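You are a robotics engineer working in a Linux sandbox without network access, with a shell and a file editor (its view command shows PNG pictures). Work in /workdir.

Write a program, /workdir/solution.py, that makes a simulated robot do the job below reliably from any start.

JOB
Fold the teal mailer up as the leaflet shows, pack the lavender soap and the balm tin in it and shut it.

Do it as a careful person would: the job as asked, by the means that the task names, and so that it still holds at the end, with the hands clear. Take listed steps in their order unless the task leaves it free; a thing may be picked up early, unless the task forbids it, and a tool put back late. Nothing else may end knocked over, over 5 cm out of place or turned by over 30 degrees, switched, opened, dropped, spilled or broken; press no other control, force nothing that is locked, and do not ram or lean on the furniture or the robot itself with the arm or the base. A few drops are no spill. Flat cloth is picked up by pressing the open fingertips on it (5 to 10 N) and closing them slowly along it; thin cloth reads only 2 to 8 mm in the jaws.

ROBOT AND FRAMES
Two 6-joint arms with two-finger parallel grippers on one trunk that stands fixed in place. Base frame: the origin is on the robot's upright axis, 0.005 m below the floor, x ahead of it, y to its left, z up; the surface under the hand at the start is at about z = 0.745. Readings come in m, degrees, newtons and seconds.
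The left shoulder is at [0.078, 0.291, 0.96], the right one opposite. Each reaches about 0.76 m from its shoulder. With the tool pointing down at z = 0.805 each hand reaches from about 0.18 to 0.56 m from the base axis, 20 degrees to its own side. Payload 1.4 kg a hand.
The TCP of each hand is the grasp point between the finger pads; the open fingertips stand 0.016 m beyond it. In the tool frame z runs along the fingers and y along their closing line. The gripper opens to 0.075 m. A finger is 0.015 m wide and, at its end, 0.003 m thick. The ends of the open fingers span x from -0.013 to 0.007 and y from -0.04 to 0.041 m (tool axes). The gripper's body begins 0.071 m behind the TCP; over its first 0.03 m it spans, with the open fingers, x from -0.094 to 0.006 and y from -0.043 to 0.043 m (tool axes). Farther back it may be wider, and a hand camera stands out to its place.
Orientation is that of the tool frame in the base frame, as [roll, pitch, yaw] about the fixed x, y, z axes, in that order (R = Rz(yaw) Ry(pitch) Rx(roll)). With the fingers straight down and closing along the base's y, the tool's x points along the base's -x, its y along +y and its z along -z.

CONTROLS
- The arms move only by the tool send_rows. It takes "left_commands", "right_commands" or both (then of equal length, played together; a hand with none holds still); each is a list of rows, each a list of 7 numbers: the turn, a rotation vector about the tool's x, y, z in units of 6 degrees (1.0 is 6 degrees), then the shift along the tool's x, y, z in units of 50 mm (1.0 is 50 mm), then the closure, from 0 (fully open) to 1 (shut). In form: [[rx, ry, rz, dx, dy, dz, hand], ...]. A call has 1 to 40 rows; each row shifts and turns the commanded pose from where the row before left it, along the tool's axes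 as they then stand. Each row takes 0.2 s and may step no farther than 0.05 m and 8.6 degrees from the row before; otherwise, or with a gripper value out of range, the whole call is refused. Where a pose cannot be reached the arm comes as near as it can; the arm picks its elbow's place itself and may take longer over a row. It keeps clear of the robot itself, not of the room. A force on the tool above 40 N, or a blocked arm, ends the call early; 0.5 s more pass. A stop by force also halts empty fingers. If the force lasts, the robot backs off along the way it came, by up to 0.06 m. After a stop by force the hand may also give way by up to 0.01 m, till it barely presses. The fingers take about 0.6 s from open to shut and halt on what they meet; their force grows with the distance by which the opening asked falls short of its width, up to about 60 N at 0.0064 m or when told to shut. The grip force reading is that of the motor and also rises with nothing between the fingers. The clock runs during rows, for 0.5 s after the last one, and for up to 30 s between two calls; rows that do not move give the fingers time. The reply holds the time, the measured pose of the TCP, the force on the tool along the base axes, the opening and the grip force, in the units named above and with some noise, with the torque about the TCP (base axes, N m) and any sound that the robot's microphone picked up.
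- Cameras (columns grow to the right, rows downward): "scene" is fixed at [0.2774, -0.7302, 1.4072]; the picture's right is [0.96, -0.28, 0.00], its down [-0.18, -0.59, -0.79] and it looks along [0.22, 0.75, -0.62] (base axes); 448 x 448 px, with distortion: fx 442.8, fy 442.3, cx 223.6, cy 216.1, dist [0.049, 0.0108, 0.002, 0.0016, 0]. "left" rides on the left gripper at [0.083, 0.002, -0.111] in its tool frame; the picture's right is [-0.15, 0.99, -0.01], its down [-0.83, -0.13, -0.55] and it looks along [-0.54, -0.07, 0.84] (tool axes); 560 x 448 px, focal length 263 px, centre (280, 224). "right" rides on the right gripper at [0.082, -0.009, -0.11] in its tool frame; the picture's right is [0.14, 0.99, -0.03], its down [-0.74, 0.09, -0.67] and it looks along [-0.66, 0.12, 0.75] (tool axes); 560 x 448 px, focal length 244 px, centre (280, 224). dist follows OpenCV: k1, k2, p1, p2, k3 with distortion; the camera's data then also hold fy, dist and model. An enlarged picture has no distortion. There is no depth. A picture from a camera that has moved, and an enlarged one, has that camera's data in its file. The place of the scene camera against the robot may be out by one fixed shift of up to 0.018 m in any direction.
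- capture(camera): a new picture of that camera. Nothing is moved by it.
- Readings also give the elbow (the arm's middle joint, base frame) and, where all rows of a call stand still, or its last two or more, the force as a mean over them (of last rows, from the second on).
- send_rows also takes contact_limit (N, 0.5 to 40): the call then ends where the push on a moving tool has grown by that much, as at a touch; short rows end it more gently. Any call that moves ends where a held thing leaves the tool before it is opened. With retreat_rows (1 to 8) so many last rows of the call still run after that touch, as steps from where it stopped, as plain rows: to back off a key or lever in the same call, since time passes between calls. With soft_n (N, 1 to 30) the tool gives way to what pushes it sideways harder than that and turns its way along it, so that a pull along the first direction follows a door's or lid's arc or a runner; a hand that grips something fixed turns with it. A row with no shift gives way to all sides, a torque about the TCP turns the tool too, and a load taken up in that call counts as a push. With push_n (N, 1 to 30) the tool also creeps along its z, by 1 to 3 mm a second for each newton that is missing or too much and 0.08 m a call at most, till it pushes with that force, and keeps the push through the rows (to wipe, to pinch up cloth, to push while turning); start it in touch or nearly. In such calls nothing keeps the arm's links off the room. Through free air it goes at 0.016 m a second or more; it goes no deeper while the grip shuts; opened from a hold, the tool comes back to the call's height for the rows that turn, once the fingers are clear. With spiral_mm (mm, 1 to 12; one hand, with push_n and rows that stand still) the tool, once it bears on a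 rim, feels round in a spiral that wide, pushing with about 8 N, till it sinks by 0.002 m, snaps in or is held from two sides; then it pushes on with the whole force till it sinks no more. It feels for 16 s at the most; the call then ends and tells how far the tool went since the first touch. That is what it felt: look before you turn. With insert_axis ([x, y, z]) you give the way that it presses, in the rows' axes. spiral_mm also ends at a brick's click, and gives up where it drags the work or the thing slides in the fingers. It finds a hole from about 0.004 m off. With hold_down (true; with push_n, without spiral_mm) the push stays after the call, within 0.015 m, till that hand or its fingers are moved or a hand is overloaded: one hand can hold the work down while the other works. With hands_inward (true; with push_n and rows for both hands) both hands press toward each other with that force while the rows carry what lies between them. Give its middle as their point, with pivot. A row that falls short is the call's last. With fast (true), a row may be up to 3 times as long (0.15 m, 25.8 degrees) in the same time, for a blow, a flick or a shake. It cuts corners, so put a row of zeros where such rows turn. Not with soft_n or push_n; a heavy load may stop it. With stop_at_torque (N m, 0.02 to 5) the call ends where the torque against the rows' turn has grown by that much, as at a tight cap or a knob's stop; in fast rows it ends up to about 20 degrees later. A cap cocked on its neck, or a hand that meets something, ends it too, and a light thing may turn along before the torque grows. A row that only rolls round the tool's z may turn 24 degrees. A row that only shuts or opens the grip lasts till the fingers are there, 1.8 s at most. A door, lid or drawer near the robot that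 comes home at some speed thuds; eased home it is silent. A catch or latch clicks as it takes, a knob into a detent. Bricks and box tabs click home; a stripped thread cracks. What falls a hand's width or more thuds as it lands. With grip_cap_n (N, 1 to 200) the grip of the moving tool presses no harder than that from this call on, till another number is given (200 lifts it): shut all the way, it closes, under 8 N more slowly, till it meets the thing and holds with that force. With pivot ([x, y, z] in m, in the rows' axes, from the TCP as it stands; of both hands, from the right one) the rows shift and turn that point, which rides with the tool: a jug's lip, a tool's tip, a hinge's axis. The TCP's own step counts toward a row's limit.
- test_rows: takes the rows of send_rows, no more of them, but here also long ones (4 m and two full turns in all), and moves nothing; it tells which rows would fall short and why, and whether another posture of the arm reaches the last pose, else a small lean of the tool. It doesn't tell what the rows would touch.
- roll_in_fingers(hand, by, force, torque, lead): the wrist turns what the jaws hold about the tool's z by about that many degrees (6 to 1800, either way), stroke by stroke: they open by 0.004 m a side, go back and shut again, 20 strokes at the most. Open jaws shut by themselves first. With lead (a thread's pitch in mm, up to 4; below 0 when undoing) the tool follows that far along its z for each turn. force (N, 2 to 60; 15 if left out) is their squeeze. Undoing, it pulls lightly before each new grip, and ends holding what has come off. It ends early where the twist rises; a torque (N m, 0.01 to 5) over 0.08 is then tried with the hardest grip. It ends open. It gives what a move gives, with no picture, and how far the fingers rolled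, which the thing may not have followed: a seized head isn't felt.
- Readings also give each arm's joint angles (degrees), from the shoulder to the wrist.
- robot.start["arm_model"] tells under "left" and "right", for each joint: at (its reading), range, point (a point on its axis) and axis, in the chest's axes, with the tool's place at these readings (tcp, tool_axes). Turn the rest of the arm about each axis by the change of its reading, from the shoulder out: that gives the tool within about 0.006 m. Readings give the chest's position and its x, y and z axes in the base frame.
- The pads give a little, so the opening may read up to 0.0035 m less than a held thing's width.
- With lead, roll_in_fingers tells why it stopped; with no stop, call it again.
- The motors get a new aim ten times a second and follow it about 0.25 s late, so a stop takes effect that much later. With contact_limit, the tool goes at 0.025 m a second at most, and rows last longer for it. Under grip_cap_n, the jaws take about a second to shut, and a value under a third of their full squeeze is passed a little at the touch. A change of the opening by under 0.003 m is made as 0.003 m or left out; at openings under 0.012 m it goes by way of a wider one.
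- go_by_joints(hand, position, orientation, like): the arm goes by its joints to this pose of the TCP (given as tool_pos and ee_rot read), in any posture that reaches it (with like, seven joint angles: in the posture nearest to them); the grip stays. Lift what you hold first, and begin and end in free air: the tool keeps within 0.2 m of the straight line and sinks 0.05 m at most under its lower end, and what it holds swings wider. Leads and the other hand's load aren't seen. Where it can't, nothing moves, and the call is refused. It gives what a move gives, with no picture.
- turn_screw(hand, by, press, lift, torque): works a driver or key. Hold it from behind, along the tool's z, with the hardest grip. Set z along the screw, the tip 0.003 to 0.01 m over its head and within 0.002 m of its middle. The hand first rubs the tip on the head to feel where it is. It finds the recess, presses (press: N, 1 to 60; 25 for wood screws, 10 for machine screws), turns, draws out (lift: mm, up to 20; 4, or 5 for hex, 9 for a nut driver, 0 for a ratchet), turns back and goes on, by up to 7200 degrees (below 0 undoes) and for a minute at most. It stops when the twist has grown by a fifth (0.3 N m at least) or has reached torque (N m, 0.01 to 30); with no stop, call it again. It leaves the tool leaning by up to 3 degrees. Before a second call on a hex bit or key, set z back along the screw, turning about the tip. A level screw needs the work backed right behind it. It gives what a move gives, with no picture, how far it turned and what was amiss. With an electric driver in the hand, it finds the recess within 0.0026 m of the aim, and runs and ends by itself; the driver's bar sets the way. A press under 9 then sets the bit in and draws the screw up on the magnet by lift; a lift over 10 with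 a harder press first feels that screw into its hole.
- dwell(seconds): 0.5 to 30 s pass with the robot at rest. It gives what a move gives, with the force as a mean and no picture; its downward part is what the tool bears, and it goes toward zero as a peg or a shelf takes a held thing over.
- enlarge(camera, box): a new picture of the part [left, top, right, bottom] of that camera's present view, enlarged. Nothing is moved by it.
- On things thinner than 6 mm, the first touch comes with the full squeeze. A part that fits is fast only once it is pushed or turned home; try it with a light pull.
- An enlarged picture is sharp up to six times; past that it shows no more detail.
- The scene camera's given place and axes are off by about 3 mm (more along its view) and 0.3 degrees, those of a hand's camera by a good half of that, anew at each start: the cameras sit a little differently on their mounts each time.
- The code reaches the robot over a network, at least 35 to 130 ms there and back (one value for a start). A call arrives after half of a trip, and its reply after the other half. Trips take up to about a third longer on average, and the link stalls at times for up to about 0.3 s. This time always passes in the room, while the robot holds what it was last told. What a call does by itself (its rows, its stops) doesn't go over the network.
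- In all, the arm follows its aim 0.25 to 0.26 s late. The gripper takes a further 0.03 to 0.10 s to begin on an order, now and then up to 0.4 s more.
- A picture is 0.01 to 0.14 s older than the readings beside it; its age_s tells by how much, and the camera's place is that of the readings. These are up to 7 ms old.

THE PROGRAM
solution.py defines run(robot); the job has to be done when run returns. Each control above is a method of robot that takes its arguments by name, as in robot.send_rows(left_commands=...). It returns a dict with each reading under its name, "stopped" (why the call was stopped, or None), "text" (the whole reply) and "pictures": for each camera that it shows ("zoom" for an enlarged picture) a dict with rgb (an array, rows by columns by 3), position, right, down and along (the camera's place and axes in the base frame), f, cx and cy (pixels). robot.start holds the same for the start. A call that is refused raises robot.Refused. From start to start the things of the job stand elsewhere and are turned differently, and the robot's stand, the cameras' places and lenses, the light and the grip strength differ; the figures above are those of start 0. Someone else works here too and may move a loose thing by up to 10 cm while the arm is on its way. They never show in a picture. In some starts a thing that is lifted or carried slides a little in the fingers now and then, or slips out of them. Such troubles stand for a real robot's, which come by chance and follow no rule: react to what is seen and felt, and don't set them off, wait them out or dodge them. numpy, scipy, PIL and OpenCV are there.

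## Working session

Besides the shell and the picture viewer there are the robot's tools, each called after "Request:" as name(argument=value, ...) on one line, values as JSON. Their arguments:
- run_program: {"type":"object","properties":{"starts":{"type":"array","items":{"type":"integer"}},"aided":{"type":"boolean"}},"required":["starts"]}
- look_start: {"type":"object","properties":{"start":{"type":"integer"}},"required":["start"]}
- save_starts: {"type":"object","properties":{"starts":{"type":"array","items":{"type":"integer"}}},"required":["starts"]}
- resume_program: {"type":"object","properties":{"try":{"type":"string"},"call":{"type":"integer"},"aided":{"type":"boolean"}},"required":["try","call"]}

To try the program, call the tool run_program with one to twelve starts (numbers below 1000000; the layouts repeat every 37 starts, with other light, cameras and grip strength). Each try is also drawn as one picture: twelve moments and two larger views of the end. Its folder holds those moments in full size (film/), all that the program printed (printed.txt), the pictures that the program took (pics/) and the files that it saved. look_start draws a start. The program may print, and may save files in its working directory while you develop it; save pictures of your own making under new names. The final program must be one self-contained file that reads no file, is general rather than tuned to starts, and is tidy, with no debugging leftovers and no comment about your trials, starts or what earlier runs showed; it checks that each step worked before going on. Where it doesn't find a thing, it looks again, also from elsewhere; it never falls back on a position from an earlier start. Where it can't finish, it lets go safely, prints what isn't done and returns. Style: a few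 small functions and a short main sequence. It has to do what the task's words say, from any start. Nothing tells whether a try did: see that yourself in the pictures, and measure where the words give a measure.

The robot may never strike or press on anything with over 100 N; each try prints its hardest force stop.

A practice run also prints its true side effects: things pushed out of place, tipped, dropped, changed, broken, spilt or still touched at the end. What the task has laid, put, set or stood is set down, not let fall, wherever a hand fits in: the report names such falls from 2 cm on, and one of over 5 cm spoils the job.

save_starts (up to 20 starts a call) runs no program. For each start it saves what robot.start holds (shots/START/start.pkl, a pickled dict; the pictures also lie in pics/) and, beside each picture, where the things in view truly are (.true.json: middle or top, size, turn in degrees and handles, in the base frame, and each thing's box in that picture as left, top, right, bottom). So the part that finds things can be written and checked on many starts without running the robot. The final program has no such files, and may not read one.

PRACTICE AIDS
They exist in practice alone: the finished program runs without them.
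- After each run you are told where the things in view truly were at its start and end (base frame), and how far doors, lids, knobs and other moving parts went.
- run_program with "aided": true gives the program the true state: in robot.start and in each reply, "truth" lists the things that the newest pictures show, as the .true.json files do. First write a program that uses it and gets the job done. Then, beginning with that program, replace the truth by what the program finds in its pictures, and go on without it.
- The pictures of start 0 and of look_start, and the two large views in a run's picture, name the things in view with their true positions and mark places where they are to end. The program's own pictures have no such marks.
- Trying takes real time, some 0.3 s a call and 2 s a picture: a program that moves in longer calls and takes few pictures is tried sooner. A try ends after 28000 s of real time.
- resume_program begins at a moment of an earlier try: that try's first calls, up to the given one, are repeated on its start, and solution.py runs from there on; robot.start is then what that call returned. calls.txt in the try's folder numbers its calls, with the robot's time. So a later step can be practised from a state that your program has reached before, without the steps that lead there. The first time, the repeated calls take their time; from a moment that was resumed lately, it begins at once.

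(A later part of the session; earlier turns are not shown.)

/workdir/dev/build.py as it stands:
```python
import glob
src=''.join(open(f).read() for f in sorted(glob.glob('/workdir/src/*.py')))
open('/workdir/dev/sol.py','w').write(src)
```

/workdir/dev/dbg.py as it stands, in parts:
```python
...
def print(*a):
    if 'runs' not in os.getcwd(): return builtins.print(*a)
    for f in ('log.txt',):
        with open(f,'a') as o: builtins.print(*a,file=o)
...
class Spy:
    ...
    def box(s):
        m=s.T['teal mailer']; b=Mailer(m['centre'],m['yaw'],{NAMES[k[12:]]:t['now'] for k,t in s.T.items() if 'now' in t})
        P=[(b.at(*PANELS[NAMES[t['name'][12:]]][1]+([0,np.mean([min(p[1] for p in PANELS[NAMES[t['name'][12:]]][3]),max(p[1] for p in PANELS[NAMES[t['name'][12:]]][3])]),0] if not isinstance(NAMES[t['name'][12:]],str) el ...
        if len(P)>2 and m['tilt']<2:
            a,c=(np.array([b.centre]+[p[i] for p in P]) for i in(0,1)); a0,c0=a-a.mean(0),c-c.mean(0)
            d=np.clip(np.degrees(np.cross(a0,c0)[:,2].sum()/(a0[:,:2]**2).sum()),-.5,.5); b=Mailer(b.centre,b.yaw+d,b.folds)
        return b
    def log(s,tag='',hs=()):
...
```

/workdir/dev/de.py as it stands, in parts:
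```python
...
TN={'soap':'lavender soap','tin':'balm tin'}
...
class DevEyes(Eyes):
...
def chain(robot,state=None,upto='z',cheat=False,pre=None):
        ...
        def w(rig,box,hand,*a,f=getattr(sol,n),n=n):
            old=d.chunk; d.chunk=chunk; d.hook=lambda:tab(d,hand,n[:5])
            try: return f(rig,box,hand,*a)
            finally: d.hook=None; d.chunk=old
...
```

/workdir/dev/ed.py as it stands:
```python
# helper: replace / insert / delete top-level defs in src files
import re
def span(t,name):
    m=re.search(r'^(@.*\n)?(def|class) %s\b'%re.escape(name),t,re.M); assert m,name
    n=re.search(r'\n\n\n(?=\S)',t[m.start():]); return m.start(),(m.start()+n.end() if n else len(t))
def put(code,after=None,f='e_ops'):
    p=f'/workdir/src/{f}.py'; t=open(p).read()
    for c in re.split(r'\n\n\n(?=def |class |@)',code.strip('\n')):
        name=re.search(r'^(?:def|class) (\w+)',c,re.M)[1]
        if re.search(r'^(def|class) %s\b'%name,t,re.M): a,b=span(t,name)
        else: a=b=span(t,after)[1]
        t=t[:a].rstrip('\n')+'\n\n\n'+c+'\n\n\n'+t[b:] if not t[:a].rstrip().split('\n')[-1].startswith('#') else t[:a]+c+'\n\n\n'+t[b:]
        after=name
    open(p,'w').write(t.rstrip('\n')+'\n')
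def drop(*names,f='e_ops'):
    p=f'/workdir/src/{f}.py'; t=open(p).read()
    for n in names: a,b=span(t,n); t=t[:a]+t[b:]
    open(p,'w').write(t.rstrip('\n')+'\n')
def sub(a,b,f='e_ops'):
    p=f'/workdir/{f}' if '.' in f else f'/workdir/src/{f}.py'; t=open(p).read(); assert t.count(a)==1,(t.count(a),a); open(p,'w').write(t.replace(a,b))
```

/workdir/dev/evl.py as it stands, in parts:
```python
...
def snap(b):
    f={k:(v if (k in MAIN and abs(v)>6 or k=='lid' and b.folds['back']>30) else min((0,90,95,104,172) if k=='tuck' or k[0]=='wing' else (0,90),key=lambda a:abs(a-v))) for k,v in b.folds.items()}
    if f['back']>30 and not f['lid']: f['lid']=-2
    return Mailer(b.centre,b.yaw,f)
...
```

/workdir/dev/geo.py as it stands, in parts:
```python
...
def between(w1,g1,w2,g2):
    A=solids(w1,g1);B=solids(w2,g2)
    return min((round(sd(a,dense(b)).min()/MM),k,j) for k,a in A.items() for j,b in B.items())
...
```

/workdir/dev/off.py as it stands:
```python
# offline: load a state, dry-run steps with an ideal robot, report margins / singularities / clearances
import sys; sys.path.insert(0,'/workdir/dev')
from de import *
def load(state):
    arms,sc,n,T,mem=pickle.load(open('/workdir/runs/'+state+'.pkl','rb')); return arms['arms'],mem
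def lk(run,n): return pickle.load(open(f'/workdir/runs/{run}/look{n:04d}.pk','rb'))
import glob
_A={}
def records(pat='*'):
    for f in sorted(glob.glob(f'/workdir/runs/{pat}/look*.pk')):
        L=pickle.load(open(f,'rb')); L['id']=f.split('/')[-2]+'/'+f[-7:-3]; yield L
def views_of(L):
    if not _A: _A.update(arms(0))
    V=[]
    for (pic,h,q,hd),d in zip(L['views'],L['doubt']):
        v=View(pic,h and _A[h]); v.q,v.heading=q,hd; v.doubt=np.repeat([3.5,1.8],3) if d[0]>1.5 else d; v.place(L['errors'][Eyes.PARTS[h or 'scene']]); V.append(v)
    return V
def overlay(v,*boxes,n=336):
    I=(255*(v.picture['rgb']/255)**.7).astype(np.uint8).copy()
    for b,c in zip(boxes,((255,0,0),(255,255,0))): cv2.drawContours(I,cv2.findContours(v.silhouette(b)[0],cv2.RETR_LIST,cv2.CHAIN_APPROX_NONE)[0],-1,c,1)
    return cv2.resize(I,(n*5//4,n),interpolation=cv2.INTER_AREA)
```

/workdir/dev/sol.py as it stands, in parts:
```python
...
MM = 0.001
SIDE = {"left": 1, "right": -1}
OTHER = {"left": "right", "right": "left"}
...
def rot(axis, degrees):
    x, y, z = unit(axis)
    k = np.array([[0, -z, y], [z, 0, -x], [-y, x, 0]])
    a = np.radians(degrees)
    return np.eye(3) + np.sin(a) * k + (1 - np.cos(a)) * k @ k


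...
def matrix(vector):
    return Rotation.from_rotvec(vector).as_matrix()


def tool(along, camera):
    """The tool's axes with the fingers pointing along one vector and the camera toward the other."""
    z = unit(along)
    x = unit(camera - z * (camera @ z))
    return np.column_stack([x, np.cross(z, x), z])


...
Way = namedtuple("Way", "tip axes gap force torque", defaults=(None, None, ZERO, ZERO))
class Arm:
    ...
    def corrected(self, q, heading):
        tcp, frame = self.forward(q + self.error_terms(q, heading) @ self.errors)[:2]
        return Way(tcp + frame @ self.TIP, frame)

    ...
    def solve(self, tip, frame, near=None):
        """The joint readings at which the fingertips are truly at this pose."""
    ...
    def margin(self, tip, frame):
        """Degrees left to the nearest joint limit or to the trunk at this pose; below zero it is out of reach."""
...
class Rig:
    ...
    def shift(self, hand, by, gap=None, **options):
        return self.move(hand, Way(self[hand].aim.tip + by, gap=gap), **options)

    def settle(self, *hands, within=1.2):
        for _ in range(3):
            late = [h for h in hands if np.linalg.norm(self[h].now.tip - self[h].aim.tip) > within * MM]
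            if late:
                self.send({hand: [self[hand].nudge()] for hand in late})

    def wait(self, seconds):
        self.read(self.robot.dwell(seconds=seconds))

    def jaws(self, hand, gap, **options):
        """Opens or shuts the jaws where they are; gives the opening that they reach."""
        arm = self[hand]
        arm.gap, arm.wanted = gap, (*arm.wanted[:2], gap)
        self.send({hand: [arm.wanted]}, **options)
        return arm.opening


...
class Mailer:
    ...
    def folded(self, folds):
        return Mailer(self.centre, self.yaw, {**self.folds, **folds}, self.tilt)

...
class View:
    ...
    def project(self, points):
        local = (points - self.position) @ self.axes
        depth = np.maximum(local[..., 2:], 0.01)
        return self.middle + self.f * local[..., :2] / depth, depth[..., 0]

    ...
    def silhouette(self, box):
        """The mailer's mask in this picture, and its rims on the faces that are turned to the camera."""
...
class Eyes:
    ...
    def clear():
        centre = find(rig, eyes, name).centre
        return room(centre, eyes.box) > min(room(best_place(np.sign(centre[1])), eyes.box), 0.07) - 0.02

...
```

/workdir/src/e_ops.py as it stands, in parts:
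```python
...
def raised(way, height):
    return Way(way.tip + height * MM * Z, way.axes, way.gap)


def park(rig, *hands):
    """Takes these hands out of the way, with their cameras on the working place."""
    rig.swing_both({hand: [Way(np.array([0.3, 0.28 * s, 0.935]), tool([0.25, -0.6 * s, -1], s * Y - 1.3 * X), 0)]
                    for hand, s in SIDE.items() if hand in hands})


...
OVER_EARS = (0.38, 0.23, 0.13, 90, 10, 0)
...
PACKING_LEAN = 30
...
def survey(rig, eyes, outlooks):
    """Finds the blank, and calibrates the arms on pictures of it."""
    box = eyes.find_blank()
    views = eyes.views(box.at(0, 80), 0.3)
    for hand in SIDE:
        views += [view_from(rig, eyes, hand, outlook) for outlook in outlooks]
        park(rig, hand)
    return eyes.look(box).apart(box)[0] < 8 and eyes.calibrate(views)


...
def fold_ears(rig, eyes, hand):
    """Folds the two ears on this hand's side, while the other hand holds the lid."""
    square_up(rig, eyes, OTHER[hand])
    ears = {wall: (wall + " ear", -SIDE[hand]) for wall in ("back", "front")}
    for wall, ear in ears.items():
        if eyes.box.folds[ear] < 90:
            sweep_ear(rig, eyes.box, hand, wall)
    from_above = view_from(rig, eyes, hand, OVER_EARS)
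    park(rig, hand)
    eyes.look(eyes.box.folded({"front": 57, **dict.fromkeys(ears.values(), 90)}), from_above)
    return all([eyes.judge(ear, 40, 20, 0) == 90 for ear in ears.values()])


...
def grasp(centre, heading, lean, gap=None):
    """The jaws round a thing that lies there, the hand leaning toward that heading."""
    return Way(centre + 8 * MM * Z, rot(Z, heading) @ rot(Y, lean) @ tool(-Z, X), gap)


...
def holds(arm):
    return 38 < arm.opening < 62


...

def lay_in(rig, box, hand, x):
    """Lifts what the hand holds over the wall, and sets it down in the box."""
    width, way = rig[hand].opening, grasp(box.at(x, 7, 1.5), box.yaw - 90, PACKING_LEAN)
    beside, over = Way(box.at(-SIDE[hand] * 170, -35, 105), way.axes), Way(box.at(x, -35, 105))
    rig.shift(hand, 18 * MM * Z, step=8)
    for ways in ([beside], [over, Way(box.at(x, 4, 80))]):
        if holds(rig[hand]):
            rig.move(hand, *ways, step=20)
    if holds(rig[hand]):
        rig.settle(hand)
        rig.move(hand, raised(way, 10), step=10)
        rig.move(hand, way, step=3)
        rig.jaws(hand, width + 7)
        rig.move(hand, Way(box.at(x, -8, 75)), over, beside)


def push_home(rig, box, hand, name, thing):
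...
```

View /workdir/tmp/a.png

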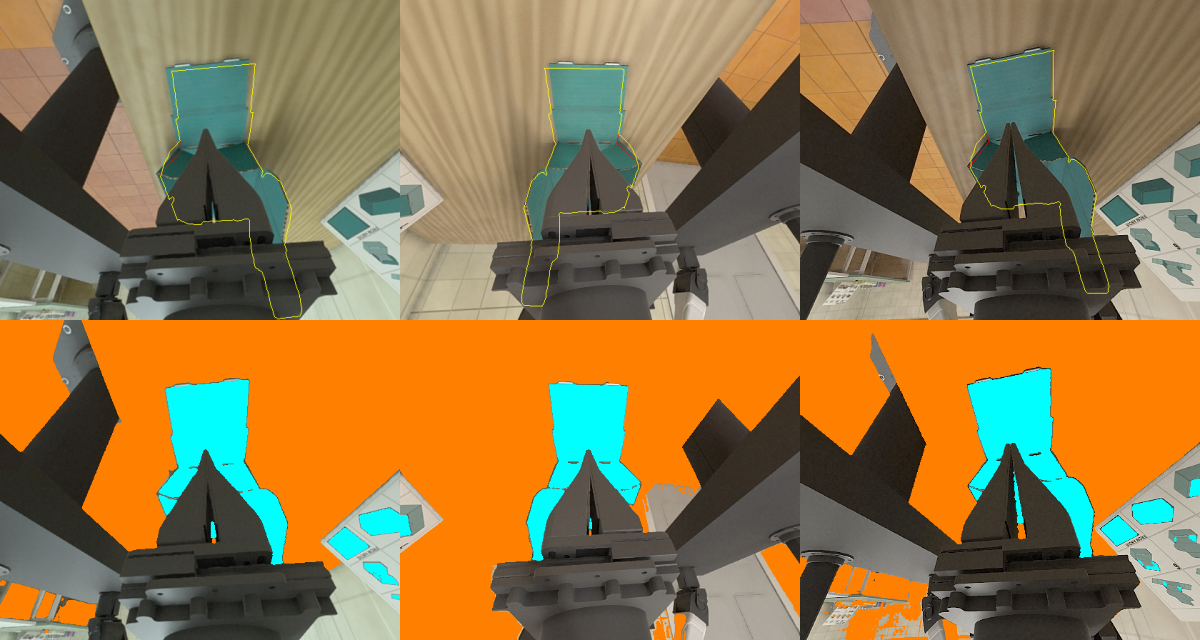

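```bash
cd /workdir && dev/py - <<'E'
from off import *
import itertools
L=lk('114_start18',234); V=views_of(L); t=L['truth']; v=V[3]; a=v.arm; hand=a.name; s=SIDE[hand]
w0=a.corrected(v.q,v.heading); cp,ca=w0.axes.T@(v.position-w0.tip),w0.axes.T@v.axes
free=np.ones(v.teal.shape,bool); m=np.zeros(v.teal.shape,np.uint8); cv2.fillPoly(m,[np.array([[285,170],[370,300],[470,340],[470,448],[160,448],[160,330],[220,290]])],1); free=m==0
res=[]
for o in itertools.product((.33,.36,.39),(.14,.18,.22),(180,210,240,260),(0,15,30),(-15,0,15)):
    x,y,heading,inward,ahead=o
    axes=rot(X,-s*inward)@rot(Y,-ahead)@tool(-Z,rot(Z,s*heading)@X); w=Way(np.array([x,s*y,t.centre[2]+.13]),axes,0)
    mg=a.margin(w.tip,w.axes)
    if mg<10: continue
    v.position,v.axes=w.tip+axes@cp,axes@ca; px=(v.project(t.centre)[1]/v.f*100)**2; b=v.silhouette(t)[0]>0
    A=[((v.silhouette(t.folded({(e,-s):k}))[0]>0)&~b&free).sum()*px for e,k in (('front ear',40),('front ear',20),('back ear',40))]
    res.append((A[0]+A[1]/2,o,np.round(A,1),round(mg),w))
for r in sorted(res,key=lambda r:-r[0])[:40:2]: print(r[1:4],between(r[4],0,*L['hands'][OTHER[hand]])[0],clear(r[4],0,t,.74,30)[:2])
E
```

```text
((0.39, 0.14, 240, 15, -15), array([13.8, 20.9,  3.3]), 14) 89 []
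((0.39, 0.14, 240, 30, -15), array([12.4, 22.4,  2.2]), 18) 110 []
((0.39, 0.14, 260, 15, 0), array([13.1, 19.1,  3.7]), 24) 89 []
((0.39, 0.14, 260, 30, 0), array([12. , 21.1,  2.8]), 30) 105 []
((0.39, 0.14, 240, 0, 0), array([12.4, 17.8,  5.4]), 27) 95 []
((0.39, 0.14, 260, 15, 15), array([11.7, 18.8,  5.2]), 19) 90 []
((0.39, 0.18, 260, 15, -15), array([11.6, 18.2,  1.1]), 14) 119 []
((0.39, 0.18, 260, 15, 0), array([10.8, 18.5,  2.6]), 31) 122 []
((0.39, 0.14, 240, 15, 15), array([10.3, 19.1,  6.5]), 38) 130 []
((0.39, 0.14, 210, 30, -15), array([ 8.5, 22.4,  0. ]), 16) 152 []
((0.39, 0.18, 240, 30, -15), array([ 9. , 20.1,  0.7]), 15) 132 []
((0.39, 0.14, 260, 0, 15), array([11. , 15.5,  4.9]), 15) 75 []
((0.36, 0.14, 240, 15, -15), array([10.1, 16.7,  5.5]), 18) 114 []
((0.39, 0.14, 240, 30, 15), array([ 8.2, 19.5,  5.9]), 40) 124 []
((0.39, 0.14, 210, 0, 0), array([ 9.1, 17. ,  7. ]), 25) 121 []
((0.36, 0.14, 260, 15, 0), array([ 9.4, 15.2,  5.8]), 23) 90 []
((0.39, 0.18, 210, 15, -15), array([ 7.2, 19. ,  2.6]), 11) 170 []
((0.39, 0.22, 260, 30, -15), array([ 7.3, 18. ,  0.3]), 12) 157 []
((0.36, 0.14, 260, 0, -15), array([ 9.8, 12.8,  4.6]), 12) 63 []
((0.39, 0.18, 260, 30, 15), array([ 6.8, 18. ,  3.2]), 29) 138 []
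```

```bash
cd /workdir && sed -i 's/^OVER_EARS = .*/OVER_EARS = (0.38, 0.14, 0.13, 245, 10, 0)/' src/e_ops.py && dev/py - <<'E'
from ed import *
sub('''    from_above = view_from''','''    park(rig, hand)
    from_above = view_from''','e_ops')
put('''
def lay_in(rig, box, hand, x):
    """Lifts what the hand holds over the wall, and sets it down in the box."""
    width, way = rig[hand].opening, grasp(box.at(x, 7, 1.5), box.yaw - 90, PACKING_LEAN)
    beside, over = Way(box.at(-SIDE[hand] * 170, -35, 105), way.axes), Way(box.at(x, -35, 105))
    rig.shift(hand, 18 * MM * Z, step=8)
    rig.move(hand, beside, step=20)
    if holds(rig[hand]):
        rig.move(hand, over, Way(box.at(x, 4, 80)), step=20)
        rig.settle(hand)
        if holds(rig[hand]):
            rig.move(hand, raised(way, 10), step=10)
            rig.move(hand, way, step=3)
            rig.jaws(hand, width + 7)
        rig.move(hand, Way(box.at(x, -8, 75)), over, beside)
''')
E
python3 dev/build.py; dev/py - <<'E'
from off import *
for r,n in (('114_start18',234),('114_start17',240)):
    L=lk(r,n); V=views_of(L); t=L['truth']; a=V[3].arm; hand=a.name; s=SIDE[hand]
    x,y,h,heading,inward,ahead=OVER_EARS
    axes=rot(X,-s*inward)@rot(Y,-ahead)@tool(-Z,rot(Z,s*heading)@X); w=Way(np.array([x,s*y,t.centre[2]+h]),axes,0)
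    p=L['hands'][hand][0]; q0,q1=a.solve(p.tip,p.axes),a.solve(w.tip,w.axes); print(np.degrees(q0),np.degrees(q1),a.margin(w.tip,w.axes))
    print([(between(u,0,*L['hands'][OTHER[hand]])[0],clear(u,0,t,.74,35)[:1]) for q in np.linspace(q0,q1,7) for u in [a.corrected(q,np.zeros(6))]])
E
cat > dev/droptest.py <<'E'
from de import *
def dropper(d,plan):
    """plan: list per lay_in call of (index of move after which to drop, shift mm in box frame, turn deg about z) or None"""
    f=sol.lay_in; rig=d.rig; plan=list(plan)
    def w(rig,box,hand,x):
        p=plan.pop(0) if plan else None; mv=rig.move; n=[0]
        def move(h,*a,**k):
            r=mv(h,*a,**k); n[0]+=1
            if p and n[0]==p[0]:
                at=rig[h].aim; mv(h,Way(at.tip+box.axes()@np.array(p[1])*MM,matrix(box.axes()@np.radians(p[2]))@at.axes)); rig.jaws(h,62); rig.wait(1); mv(h,at); rig.jaws(h,0); d.capture(camera=h); d.log('dropped'); print({k:(v['centre'],v['yaw'],v['tilt']) for k,v in d.T.items() if k in TN.values()}); d.snap('drop',at=box.centre,w=.3)
            return r
        rig.move=move
        try: f(rig,box,hand,x)
        finally: del rig.move
    sol.lay_in=w
E
cat > solution.py <<'E'
import sys; sys.path.insert(0,'/workdir/dev')
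from droptest import *
def run(robot):
    chain(robot,'114_start17/f',upto='g',pre=lambda d:dropper(d,[(2,[0,0,0],[0,0,0]),(3,[45,0,0],[0,0,0]),(2,[0,0,0],[0,0,0]),(3,[20,-15,0],[0,0,0])]))
E
```

```text
[-12.5  -7.7 120.4  60.3  58.  -44.2] [ 14.7  19.9 104.3  52.4  80.2  80. ] 33.91001587508131
[(183, []), (182, []), (217, []), (225, []), (207, []), (146, []), (101, [])]
[-12.3  -8.  120.5  60.7  57.4 -43.9] [ 14.7  19.7 103.9  53.   80.2  80. ] 33.29198309115388
[(182, []), (177, []), (210, []), (215, []), (199, []), (140, []), (96, [])]
```

Request:
resume_program(try="114_start17", call=376, aided=true)

```text
start 17: the program ran to its end; ended at 698 s after 199 calls; force stops 0; side effects: lavender soap was let fall 5 cm into its place; balm tin was let fall 4 cm into its place; picture: runs/115_start17/film.png
truly, at the start (base frame, m): teal mailer middle [0.504, 0.068, 0.749], turned 175.0 degrees; lavender soap middle [0.298, -0.403, 0.759], turned 141.0 degrees; teal mailer inside top [0.503, 0.064, 0.751], turned 175.0 degrees; balm tin middle [0.366, 0.314, 0.756], turned 39.0 degrees; teal mailer right inner wall middle [0.312, 0.084, 0.749], turned to 0.0 degrees (shut 90.0, open 0.0); teal mailer right wall top middle [0.347, 0.081, 0.749], turned to 0.0 degrees (shut 90.0, open 0.0); teal mailer right outer wall middle [0.383, 0.078, 0.749], turned to -0.0 degrees (shut 90.0, open 0.0); teal mailer right front ear middle [0.401, 0.164, 0.749], turned to -0.0 degrees (shut 90.0, open 0.0); teal mailer right back ear middle [0.387, -0.01, 0.749], turned to 0.0 degrees (shut 90.0, open 0.0); teal mailer right lid wing middle [0.388, -0.1, 0.749], turned to 0.0 degrees (shut 90.0, open 0.0); teal mailer front wall middle [0.511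, 0.156, 0.749], turned to 0.0 degrees (shut 90.0, open 0.0); teal mailer tuck flap middle [0.482, -0.191, 0.749], turned to -0.0 degrees (shut 90.0, open 0.0); teal mailer lid middle [0.489, -0.108, 0.749], turned to -0.0 degrees (shut 90.0, open 0.0); teal mailer back wall middle [0.496, -0.021, 0.749], turned to -0.0 degrees (shut 90.0, open 0.0); teal mailer left front ear middle [0.621, 0.146, 0.749], turned to -0.0 degrees (shut 90.0, open 0.0); teal mailer left lid wing middle [0.59, -0.116, 0.749], turned to 0.0 degrees (shut 90.0, open 0.0)
truly, at the end (base frame, m): teal mailer middle [0.375, -0.004, 0.749], turned -86.0 degrees; lavender soap middle [0.377, -0.018, 0.762], turned -177.0 degrees; teal mailer inside top [0.379, -0.004, 0.751], turned -86.0 degrees; balm tin middle [0.36, -0.072, 0.776], turned 14.0 degrees; teal mailer left lid wing middle [0.429, 0.101, 0.869], turned to 0.4 degrees (shut 90.0, open 0.0); teal mailer right lid wing middle [0.443, -0.101, 0.869], turned to 0.1 degrees (shut 90.0, open 0.0); teal mailer right wall top middle [0.381, -0.089, 0.814], turned to 89.7 degrees (shut 90.0, open 0.0); teal mailer left wall top middle [0.369, 0.081, 0.814], turned to 88.3 degrees (shut 90.0, open 0.0); teal mailer right outer wall middle [0.381, -0.092, 0.782], turned to 89.6 degrees (shut 90.0, open 0.0); teal mailer left outer wall middle [0.369, 0.084, 0.782], turned to 89.6 degrees (shut 90.0, open 0.0); teal mailer right inner wall middle [0.381, -0.085, 0.782], turned to 89.6 degrees (shut 90.0, open 0.0); teal mailer left inner wall middle [0.37, 0.077, 0.783], turned to 91.0 degrees (shut 90.0, open 0.0); teal mailer right back ear middle [0.413, -0.087, 0.781], turned to 89.5 degrees (shut 90.0, open 0.0); teal mailer tuck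 flap middle [0.442, 0.0, 0.953], turned to -0.3 degrees (shut 90.0, open 0.0); teal mailer front wall middle [0.318, -0.008, 0.781], turned to 89.1 degrees (shut 90.0, open 0.0); teal mailer lid middle [0.436, 0.0, 0.869], turned to -2.7 degrees (shut 90.0, open 0.0)
truly, parts that move: teal mailer right inner wall turns from 90 (shut) to 0 (open) degrees: 0 at the start, 0 to 105.6 on the way, 89.6 at the end; teal mailer right wall top turns from 90 (shut) to 0 (open) degrees: 0 at the start, 0 to 99.3 on the way, 89.7 at the end; teal mailer right outer wall turns from 90 (shut) to 0 (open) degrees: -0 at the start, -0 to 90.4 on the way, 89.6 at the end; teal mailer right front ear turns from 90 (shut) to 0 (open) degrees: -0 at the start, -1.1 to 172 on the way, 89.5 at the end; teal mailer right back ear turns from 90 (shut) to 0 (open) degrees: 0 at the start, -1.3 to 172 on the way, 89.5 at the end; teal mailer right lid wing turns from 90 (shut) to 0 (open) degrees: 0 at the start, 0 to 0.1 on the way, 0.1 at the end; teal mailer front wall turns from 90 (shut) to 0 (open) degrees: 0 at the start, 0 to 92.4 on the way, 89.1 at the end; teal mailer tuck flap turns from 90 (shut) to 0 (open) degrees: -0 at the start, -1.2 to 7.2 on the way, -0.3 at the end
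```

```bash
cd /workdir && dev/lg 1 | cut -c1-200
```

```text
=== 115_start17
[381] notice soap right (([ 299., -411.]), 141) ([0.298, -0.403, 0.759], 141.0, 0)
 # 385 {'right hand out of reach, approached as far as the arm can': "row 1 (row 1: the arm would meet the robot's body; short by 0.005 m and 2.0 degrees)"}
 # 388 {'right hand out of reach, approached as far as the arm can': "row 1 (row 1: the arm would meet the robot's body; short by 0.006 m and 1.0 degrees)"}
 # 391 {'right hand out of reach, approached as far as the arm can': "row 1 (row 1: the arm would meet the robot's body; short by 0.006 m and 1.0 degrees)"}
 # 394 {'right hand out of reach, approached as far as the arm can': "row 1 (row 1: the arm would meet the robot's body; short by 0.006 m and 1.0 degrees)"}
 # 397 {'right hand out of reach, approached as far as the arm can': "row 1 (row 1: the arm would meet the robot's body; short by 0.006 m and 1.0 degrees)"}
 # 400 {'right hand out of reach, approached as far as the arm can': "row 1 (row 1: the arm would meet the robot's body; short by 0.006 m and 1.0 degrees)"}
[408] pack box[375 -4 749] y-86 F89 B89 L-3 | d[1.2 0.4 0. ] dy-0.1 
 # 412 {'heard': 'thud'}
[416] dropped box[375 -4 749] y-86 F89 B89 L-3
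{'lavender soap': ([0.343, -0.176, 0.759], -178.0, 0), 'balm tin': ([0.47, 0.394, 0.756], 39.0, 0)}
[419] notice soap right None ([0.343, -0.176, 0.759], -178.0, 0)
[421] notice soap None (([ 343., -177.]), 2) ([0.343, -0.176, 0.759], -178.0, 0)
[423] notice soap right (([ 342., -176.]), 3) ([0.343, -0.176, 0.759], -178.0, 0)
[432] pack box[375 -4 749] y-86 F89 B89 L-3 | d[ 1.4 -0. 0. ] dy-0.0 
[441] dropped box[375 -4 749] y-86 soap[14 1 13] F89 B89 L-3
{'lavender soap': ([0.377, -0.018, 0.762], -177.0, 0), 'balm tin': ([0.47, 0.394, 0.756], 39.0, 0)}
[448] notice soap right (([375., -12.]), 2) ([0.377, -0.018, 0.762], -177.0, 0)
[452] pack box[375 -4 749] y-86 soap[14 1 13] F89 B89 L-3 | d[0.6 1.2 0. ] dy0.1 
[454] notice tin left (([466., 399.]), 52) ([0.47, 0.394, 0.756], 39.0, 0)
[462] pack box[375 -4 749] y-86 soap[14 1 13] F89 B89 L-3 | d[0.9 0.9 0. ] dy0.2 
 # 466 {'heard': 'thud'}
[470] dropped box[375 -4 749] y-86 soap[14 1 13] F89 B89 L-3
{'lavender soap': ([0.377, -0.018, 0.762], -177.0, 0), 'balm tin': ([0.321, 0.164, 0.756], 43.0, 0)}
[473] notice tin left None ([0.321, 0.164, 0.756], 43.0, 0)
[475] notice tin None None ([0.321, 0.164, 0.756], 43.0, 0)
[476] notice tin None None ([0.321, 0.164, 0.756], 43.0, 0)
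[478] notice tin left (([319., 172.]), 176) ([0.321, 0.164, 0.756], 43.0, 0)
[481] notice tin left (([322., 164.]), 30) ([0.321, 0.164, 0.756], 43.0, 0)
 # 482 {'left hand out of reach, approached as far as the arm can': "row 2 (row 2: the arm would meet the robot's body; short by 0.014 m and 0.0 degrees)"}
 # 485 {'left hand out of reach, approached as far as the arm can': "row 1 (row 1: the arm would meet the robot's body; short by 0.011 m and 1.0 degrees)"}
 # 488 {'left hand out of reach, approached as far as the arm can': "row 1 (row 1: the arm would meet the robot's body; short by 0.01 m and 1.0 degrees)"}
 # 491 {'left hand out of reach, approached as far as the arm can': "row 1 (row 1: the arm would meet the robot's body; short by 0.011 m and 1.0 degrees)"}
 # 494 {'left hand out of reach, approached as far as the arm can': "row 1 (row 1: the arm would meet the robot's body; short by 0.011 m and 1.0 degrees)"}
 # 497 {'left hand out of reach, approached as far as the arm can': "row 1 (row 1: the arm would meet the robot's body; short by 0.011 m and 1.0 degrees)"}
 # 500 {'left hand out of reach, approached as far as the arm can': "row 1 (row 1: the arm would meet the robot's body; short by 0.01 m and 1.0 degrees)"}
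 # 503 {'left hand out of reach, approached as far as the arm can': "row 1 (row 1: the arm would meet the robot's body; short by 0.026 m and 2.0 degrees)"}
 # 506 {'left hand out of reach, approached as far as the arm can': "row 1 (row 1: the arm would meet the robot's body; short by 0.043 m and 2.0 degrees)"}
 # 509 {'left hand out of reach, approached as far as the arm can': "row 1 (row 1: the arm would meet the robot's body; short by 0.043 m and 2.0 degrees)"}
 # 512 {'left hand out of reach, approached as far as the arm can': "row 1 (row 1: the arm would meet the robot's body; short by 0.042 m and 2.0 degrees)"}
 # 515 {'left hand out of reach, approached as far as the arm can': "row 1 (row 1: the arm would meet the robot's body; short by 0.04 m and 2.0 degrees)"}
[522] notice tin left (([326., 165.]), 87) ([0.321, 0.164, 0.756], 43.0, 0)
[531] pack box[375 -4 749] y-86 soap[14 1 13] F89 B89 L-3 | d[1.5 1.1 0. ] dy0.1 
[540] dropped box[375 -4 749] y-86 soap[14 1 13] tin[67 -20 27] F89 B89 L-3
{'lavender soap': ([0.377, -0.018, 0.762], -177.0, 0), 'balm tin': ([0.36, -0.072, 0.776], 14.0, 80)}
[547] notice tin left None ([0.36, -0.072, 0.776], 14.0, 80)
[549] notice tin None None ([0.36, -0.072, 0.776], 14.0, 80)
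[550] notice tin None None ([0.36, -0.072, 0.776], 14.0, 80)
[552] notice tin left None ([0.36, -0.072, 0.776], 14.0, 80)
[555] notice tin right None ([0.36, -0.072, 0.776], 14.0, 80)
[558] notice tin left None ([0.36, -0.072, 0.776], 14.0, 80)
[561] notice tin right None ([0.36, -0.072, 0.776], 14.0, 80)
[564] notice tin left None ([0.36, -0.072, 0.776], 14.0, 80)
[567] notice tin right None ([0.36, -0.072, 0.776], 14.0, 80)
[570] notice tin left None ([0.36, -0.072, 0.776], 14.0, 80)
[573] notice tin right None ([0.36, -0.072, 0.776], 14.0, 80)
EXC Failure('the tin is not to be seen') ['<lambda>:59', 'pack_both:1501', 'repeated:34', 'pack:1371', 'find:1246']
[574] exc box[375 -4 749] y-86 l[-287 -56 187] e[1 -1 1] f[-1 1 0] g0.0 r[272 -92 183] e[1 1 -3] f[0 1 1] g0.0 soap[14 1 13] tin[67 -20 27] F89 B89 L-3
```

```bash
cd /workdir && wc -l src/* && ls dev
```

```text
   78 src/a_head.py
  273 src/b_arm.py
  108 src/c_mailer.py
  271 src/d_eyes.py
  755 src/e_ops.py
   48 src/f_main.py
 1533 total
__pycache__
build.py
calib.py
dbg.py
de.py
droptest.py
ed.py
evl.py
full.py
geo.py
kin.py
lg
lib.py
model.py
off.py
palm.py
py
shots.py
show.py
sm
sol.py
```

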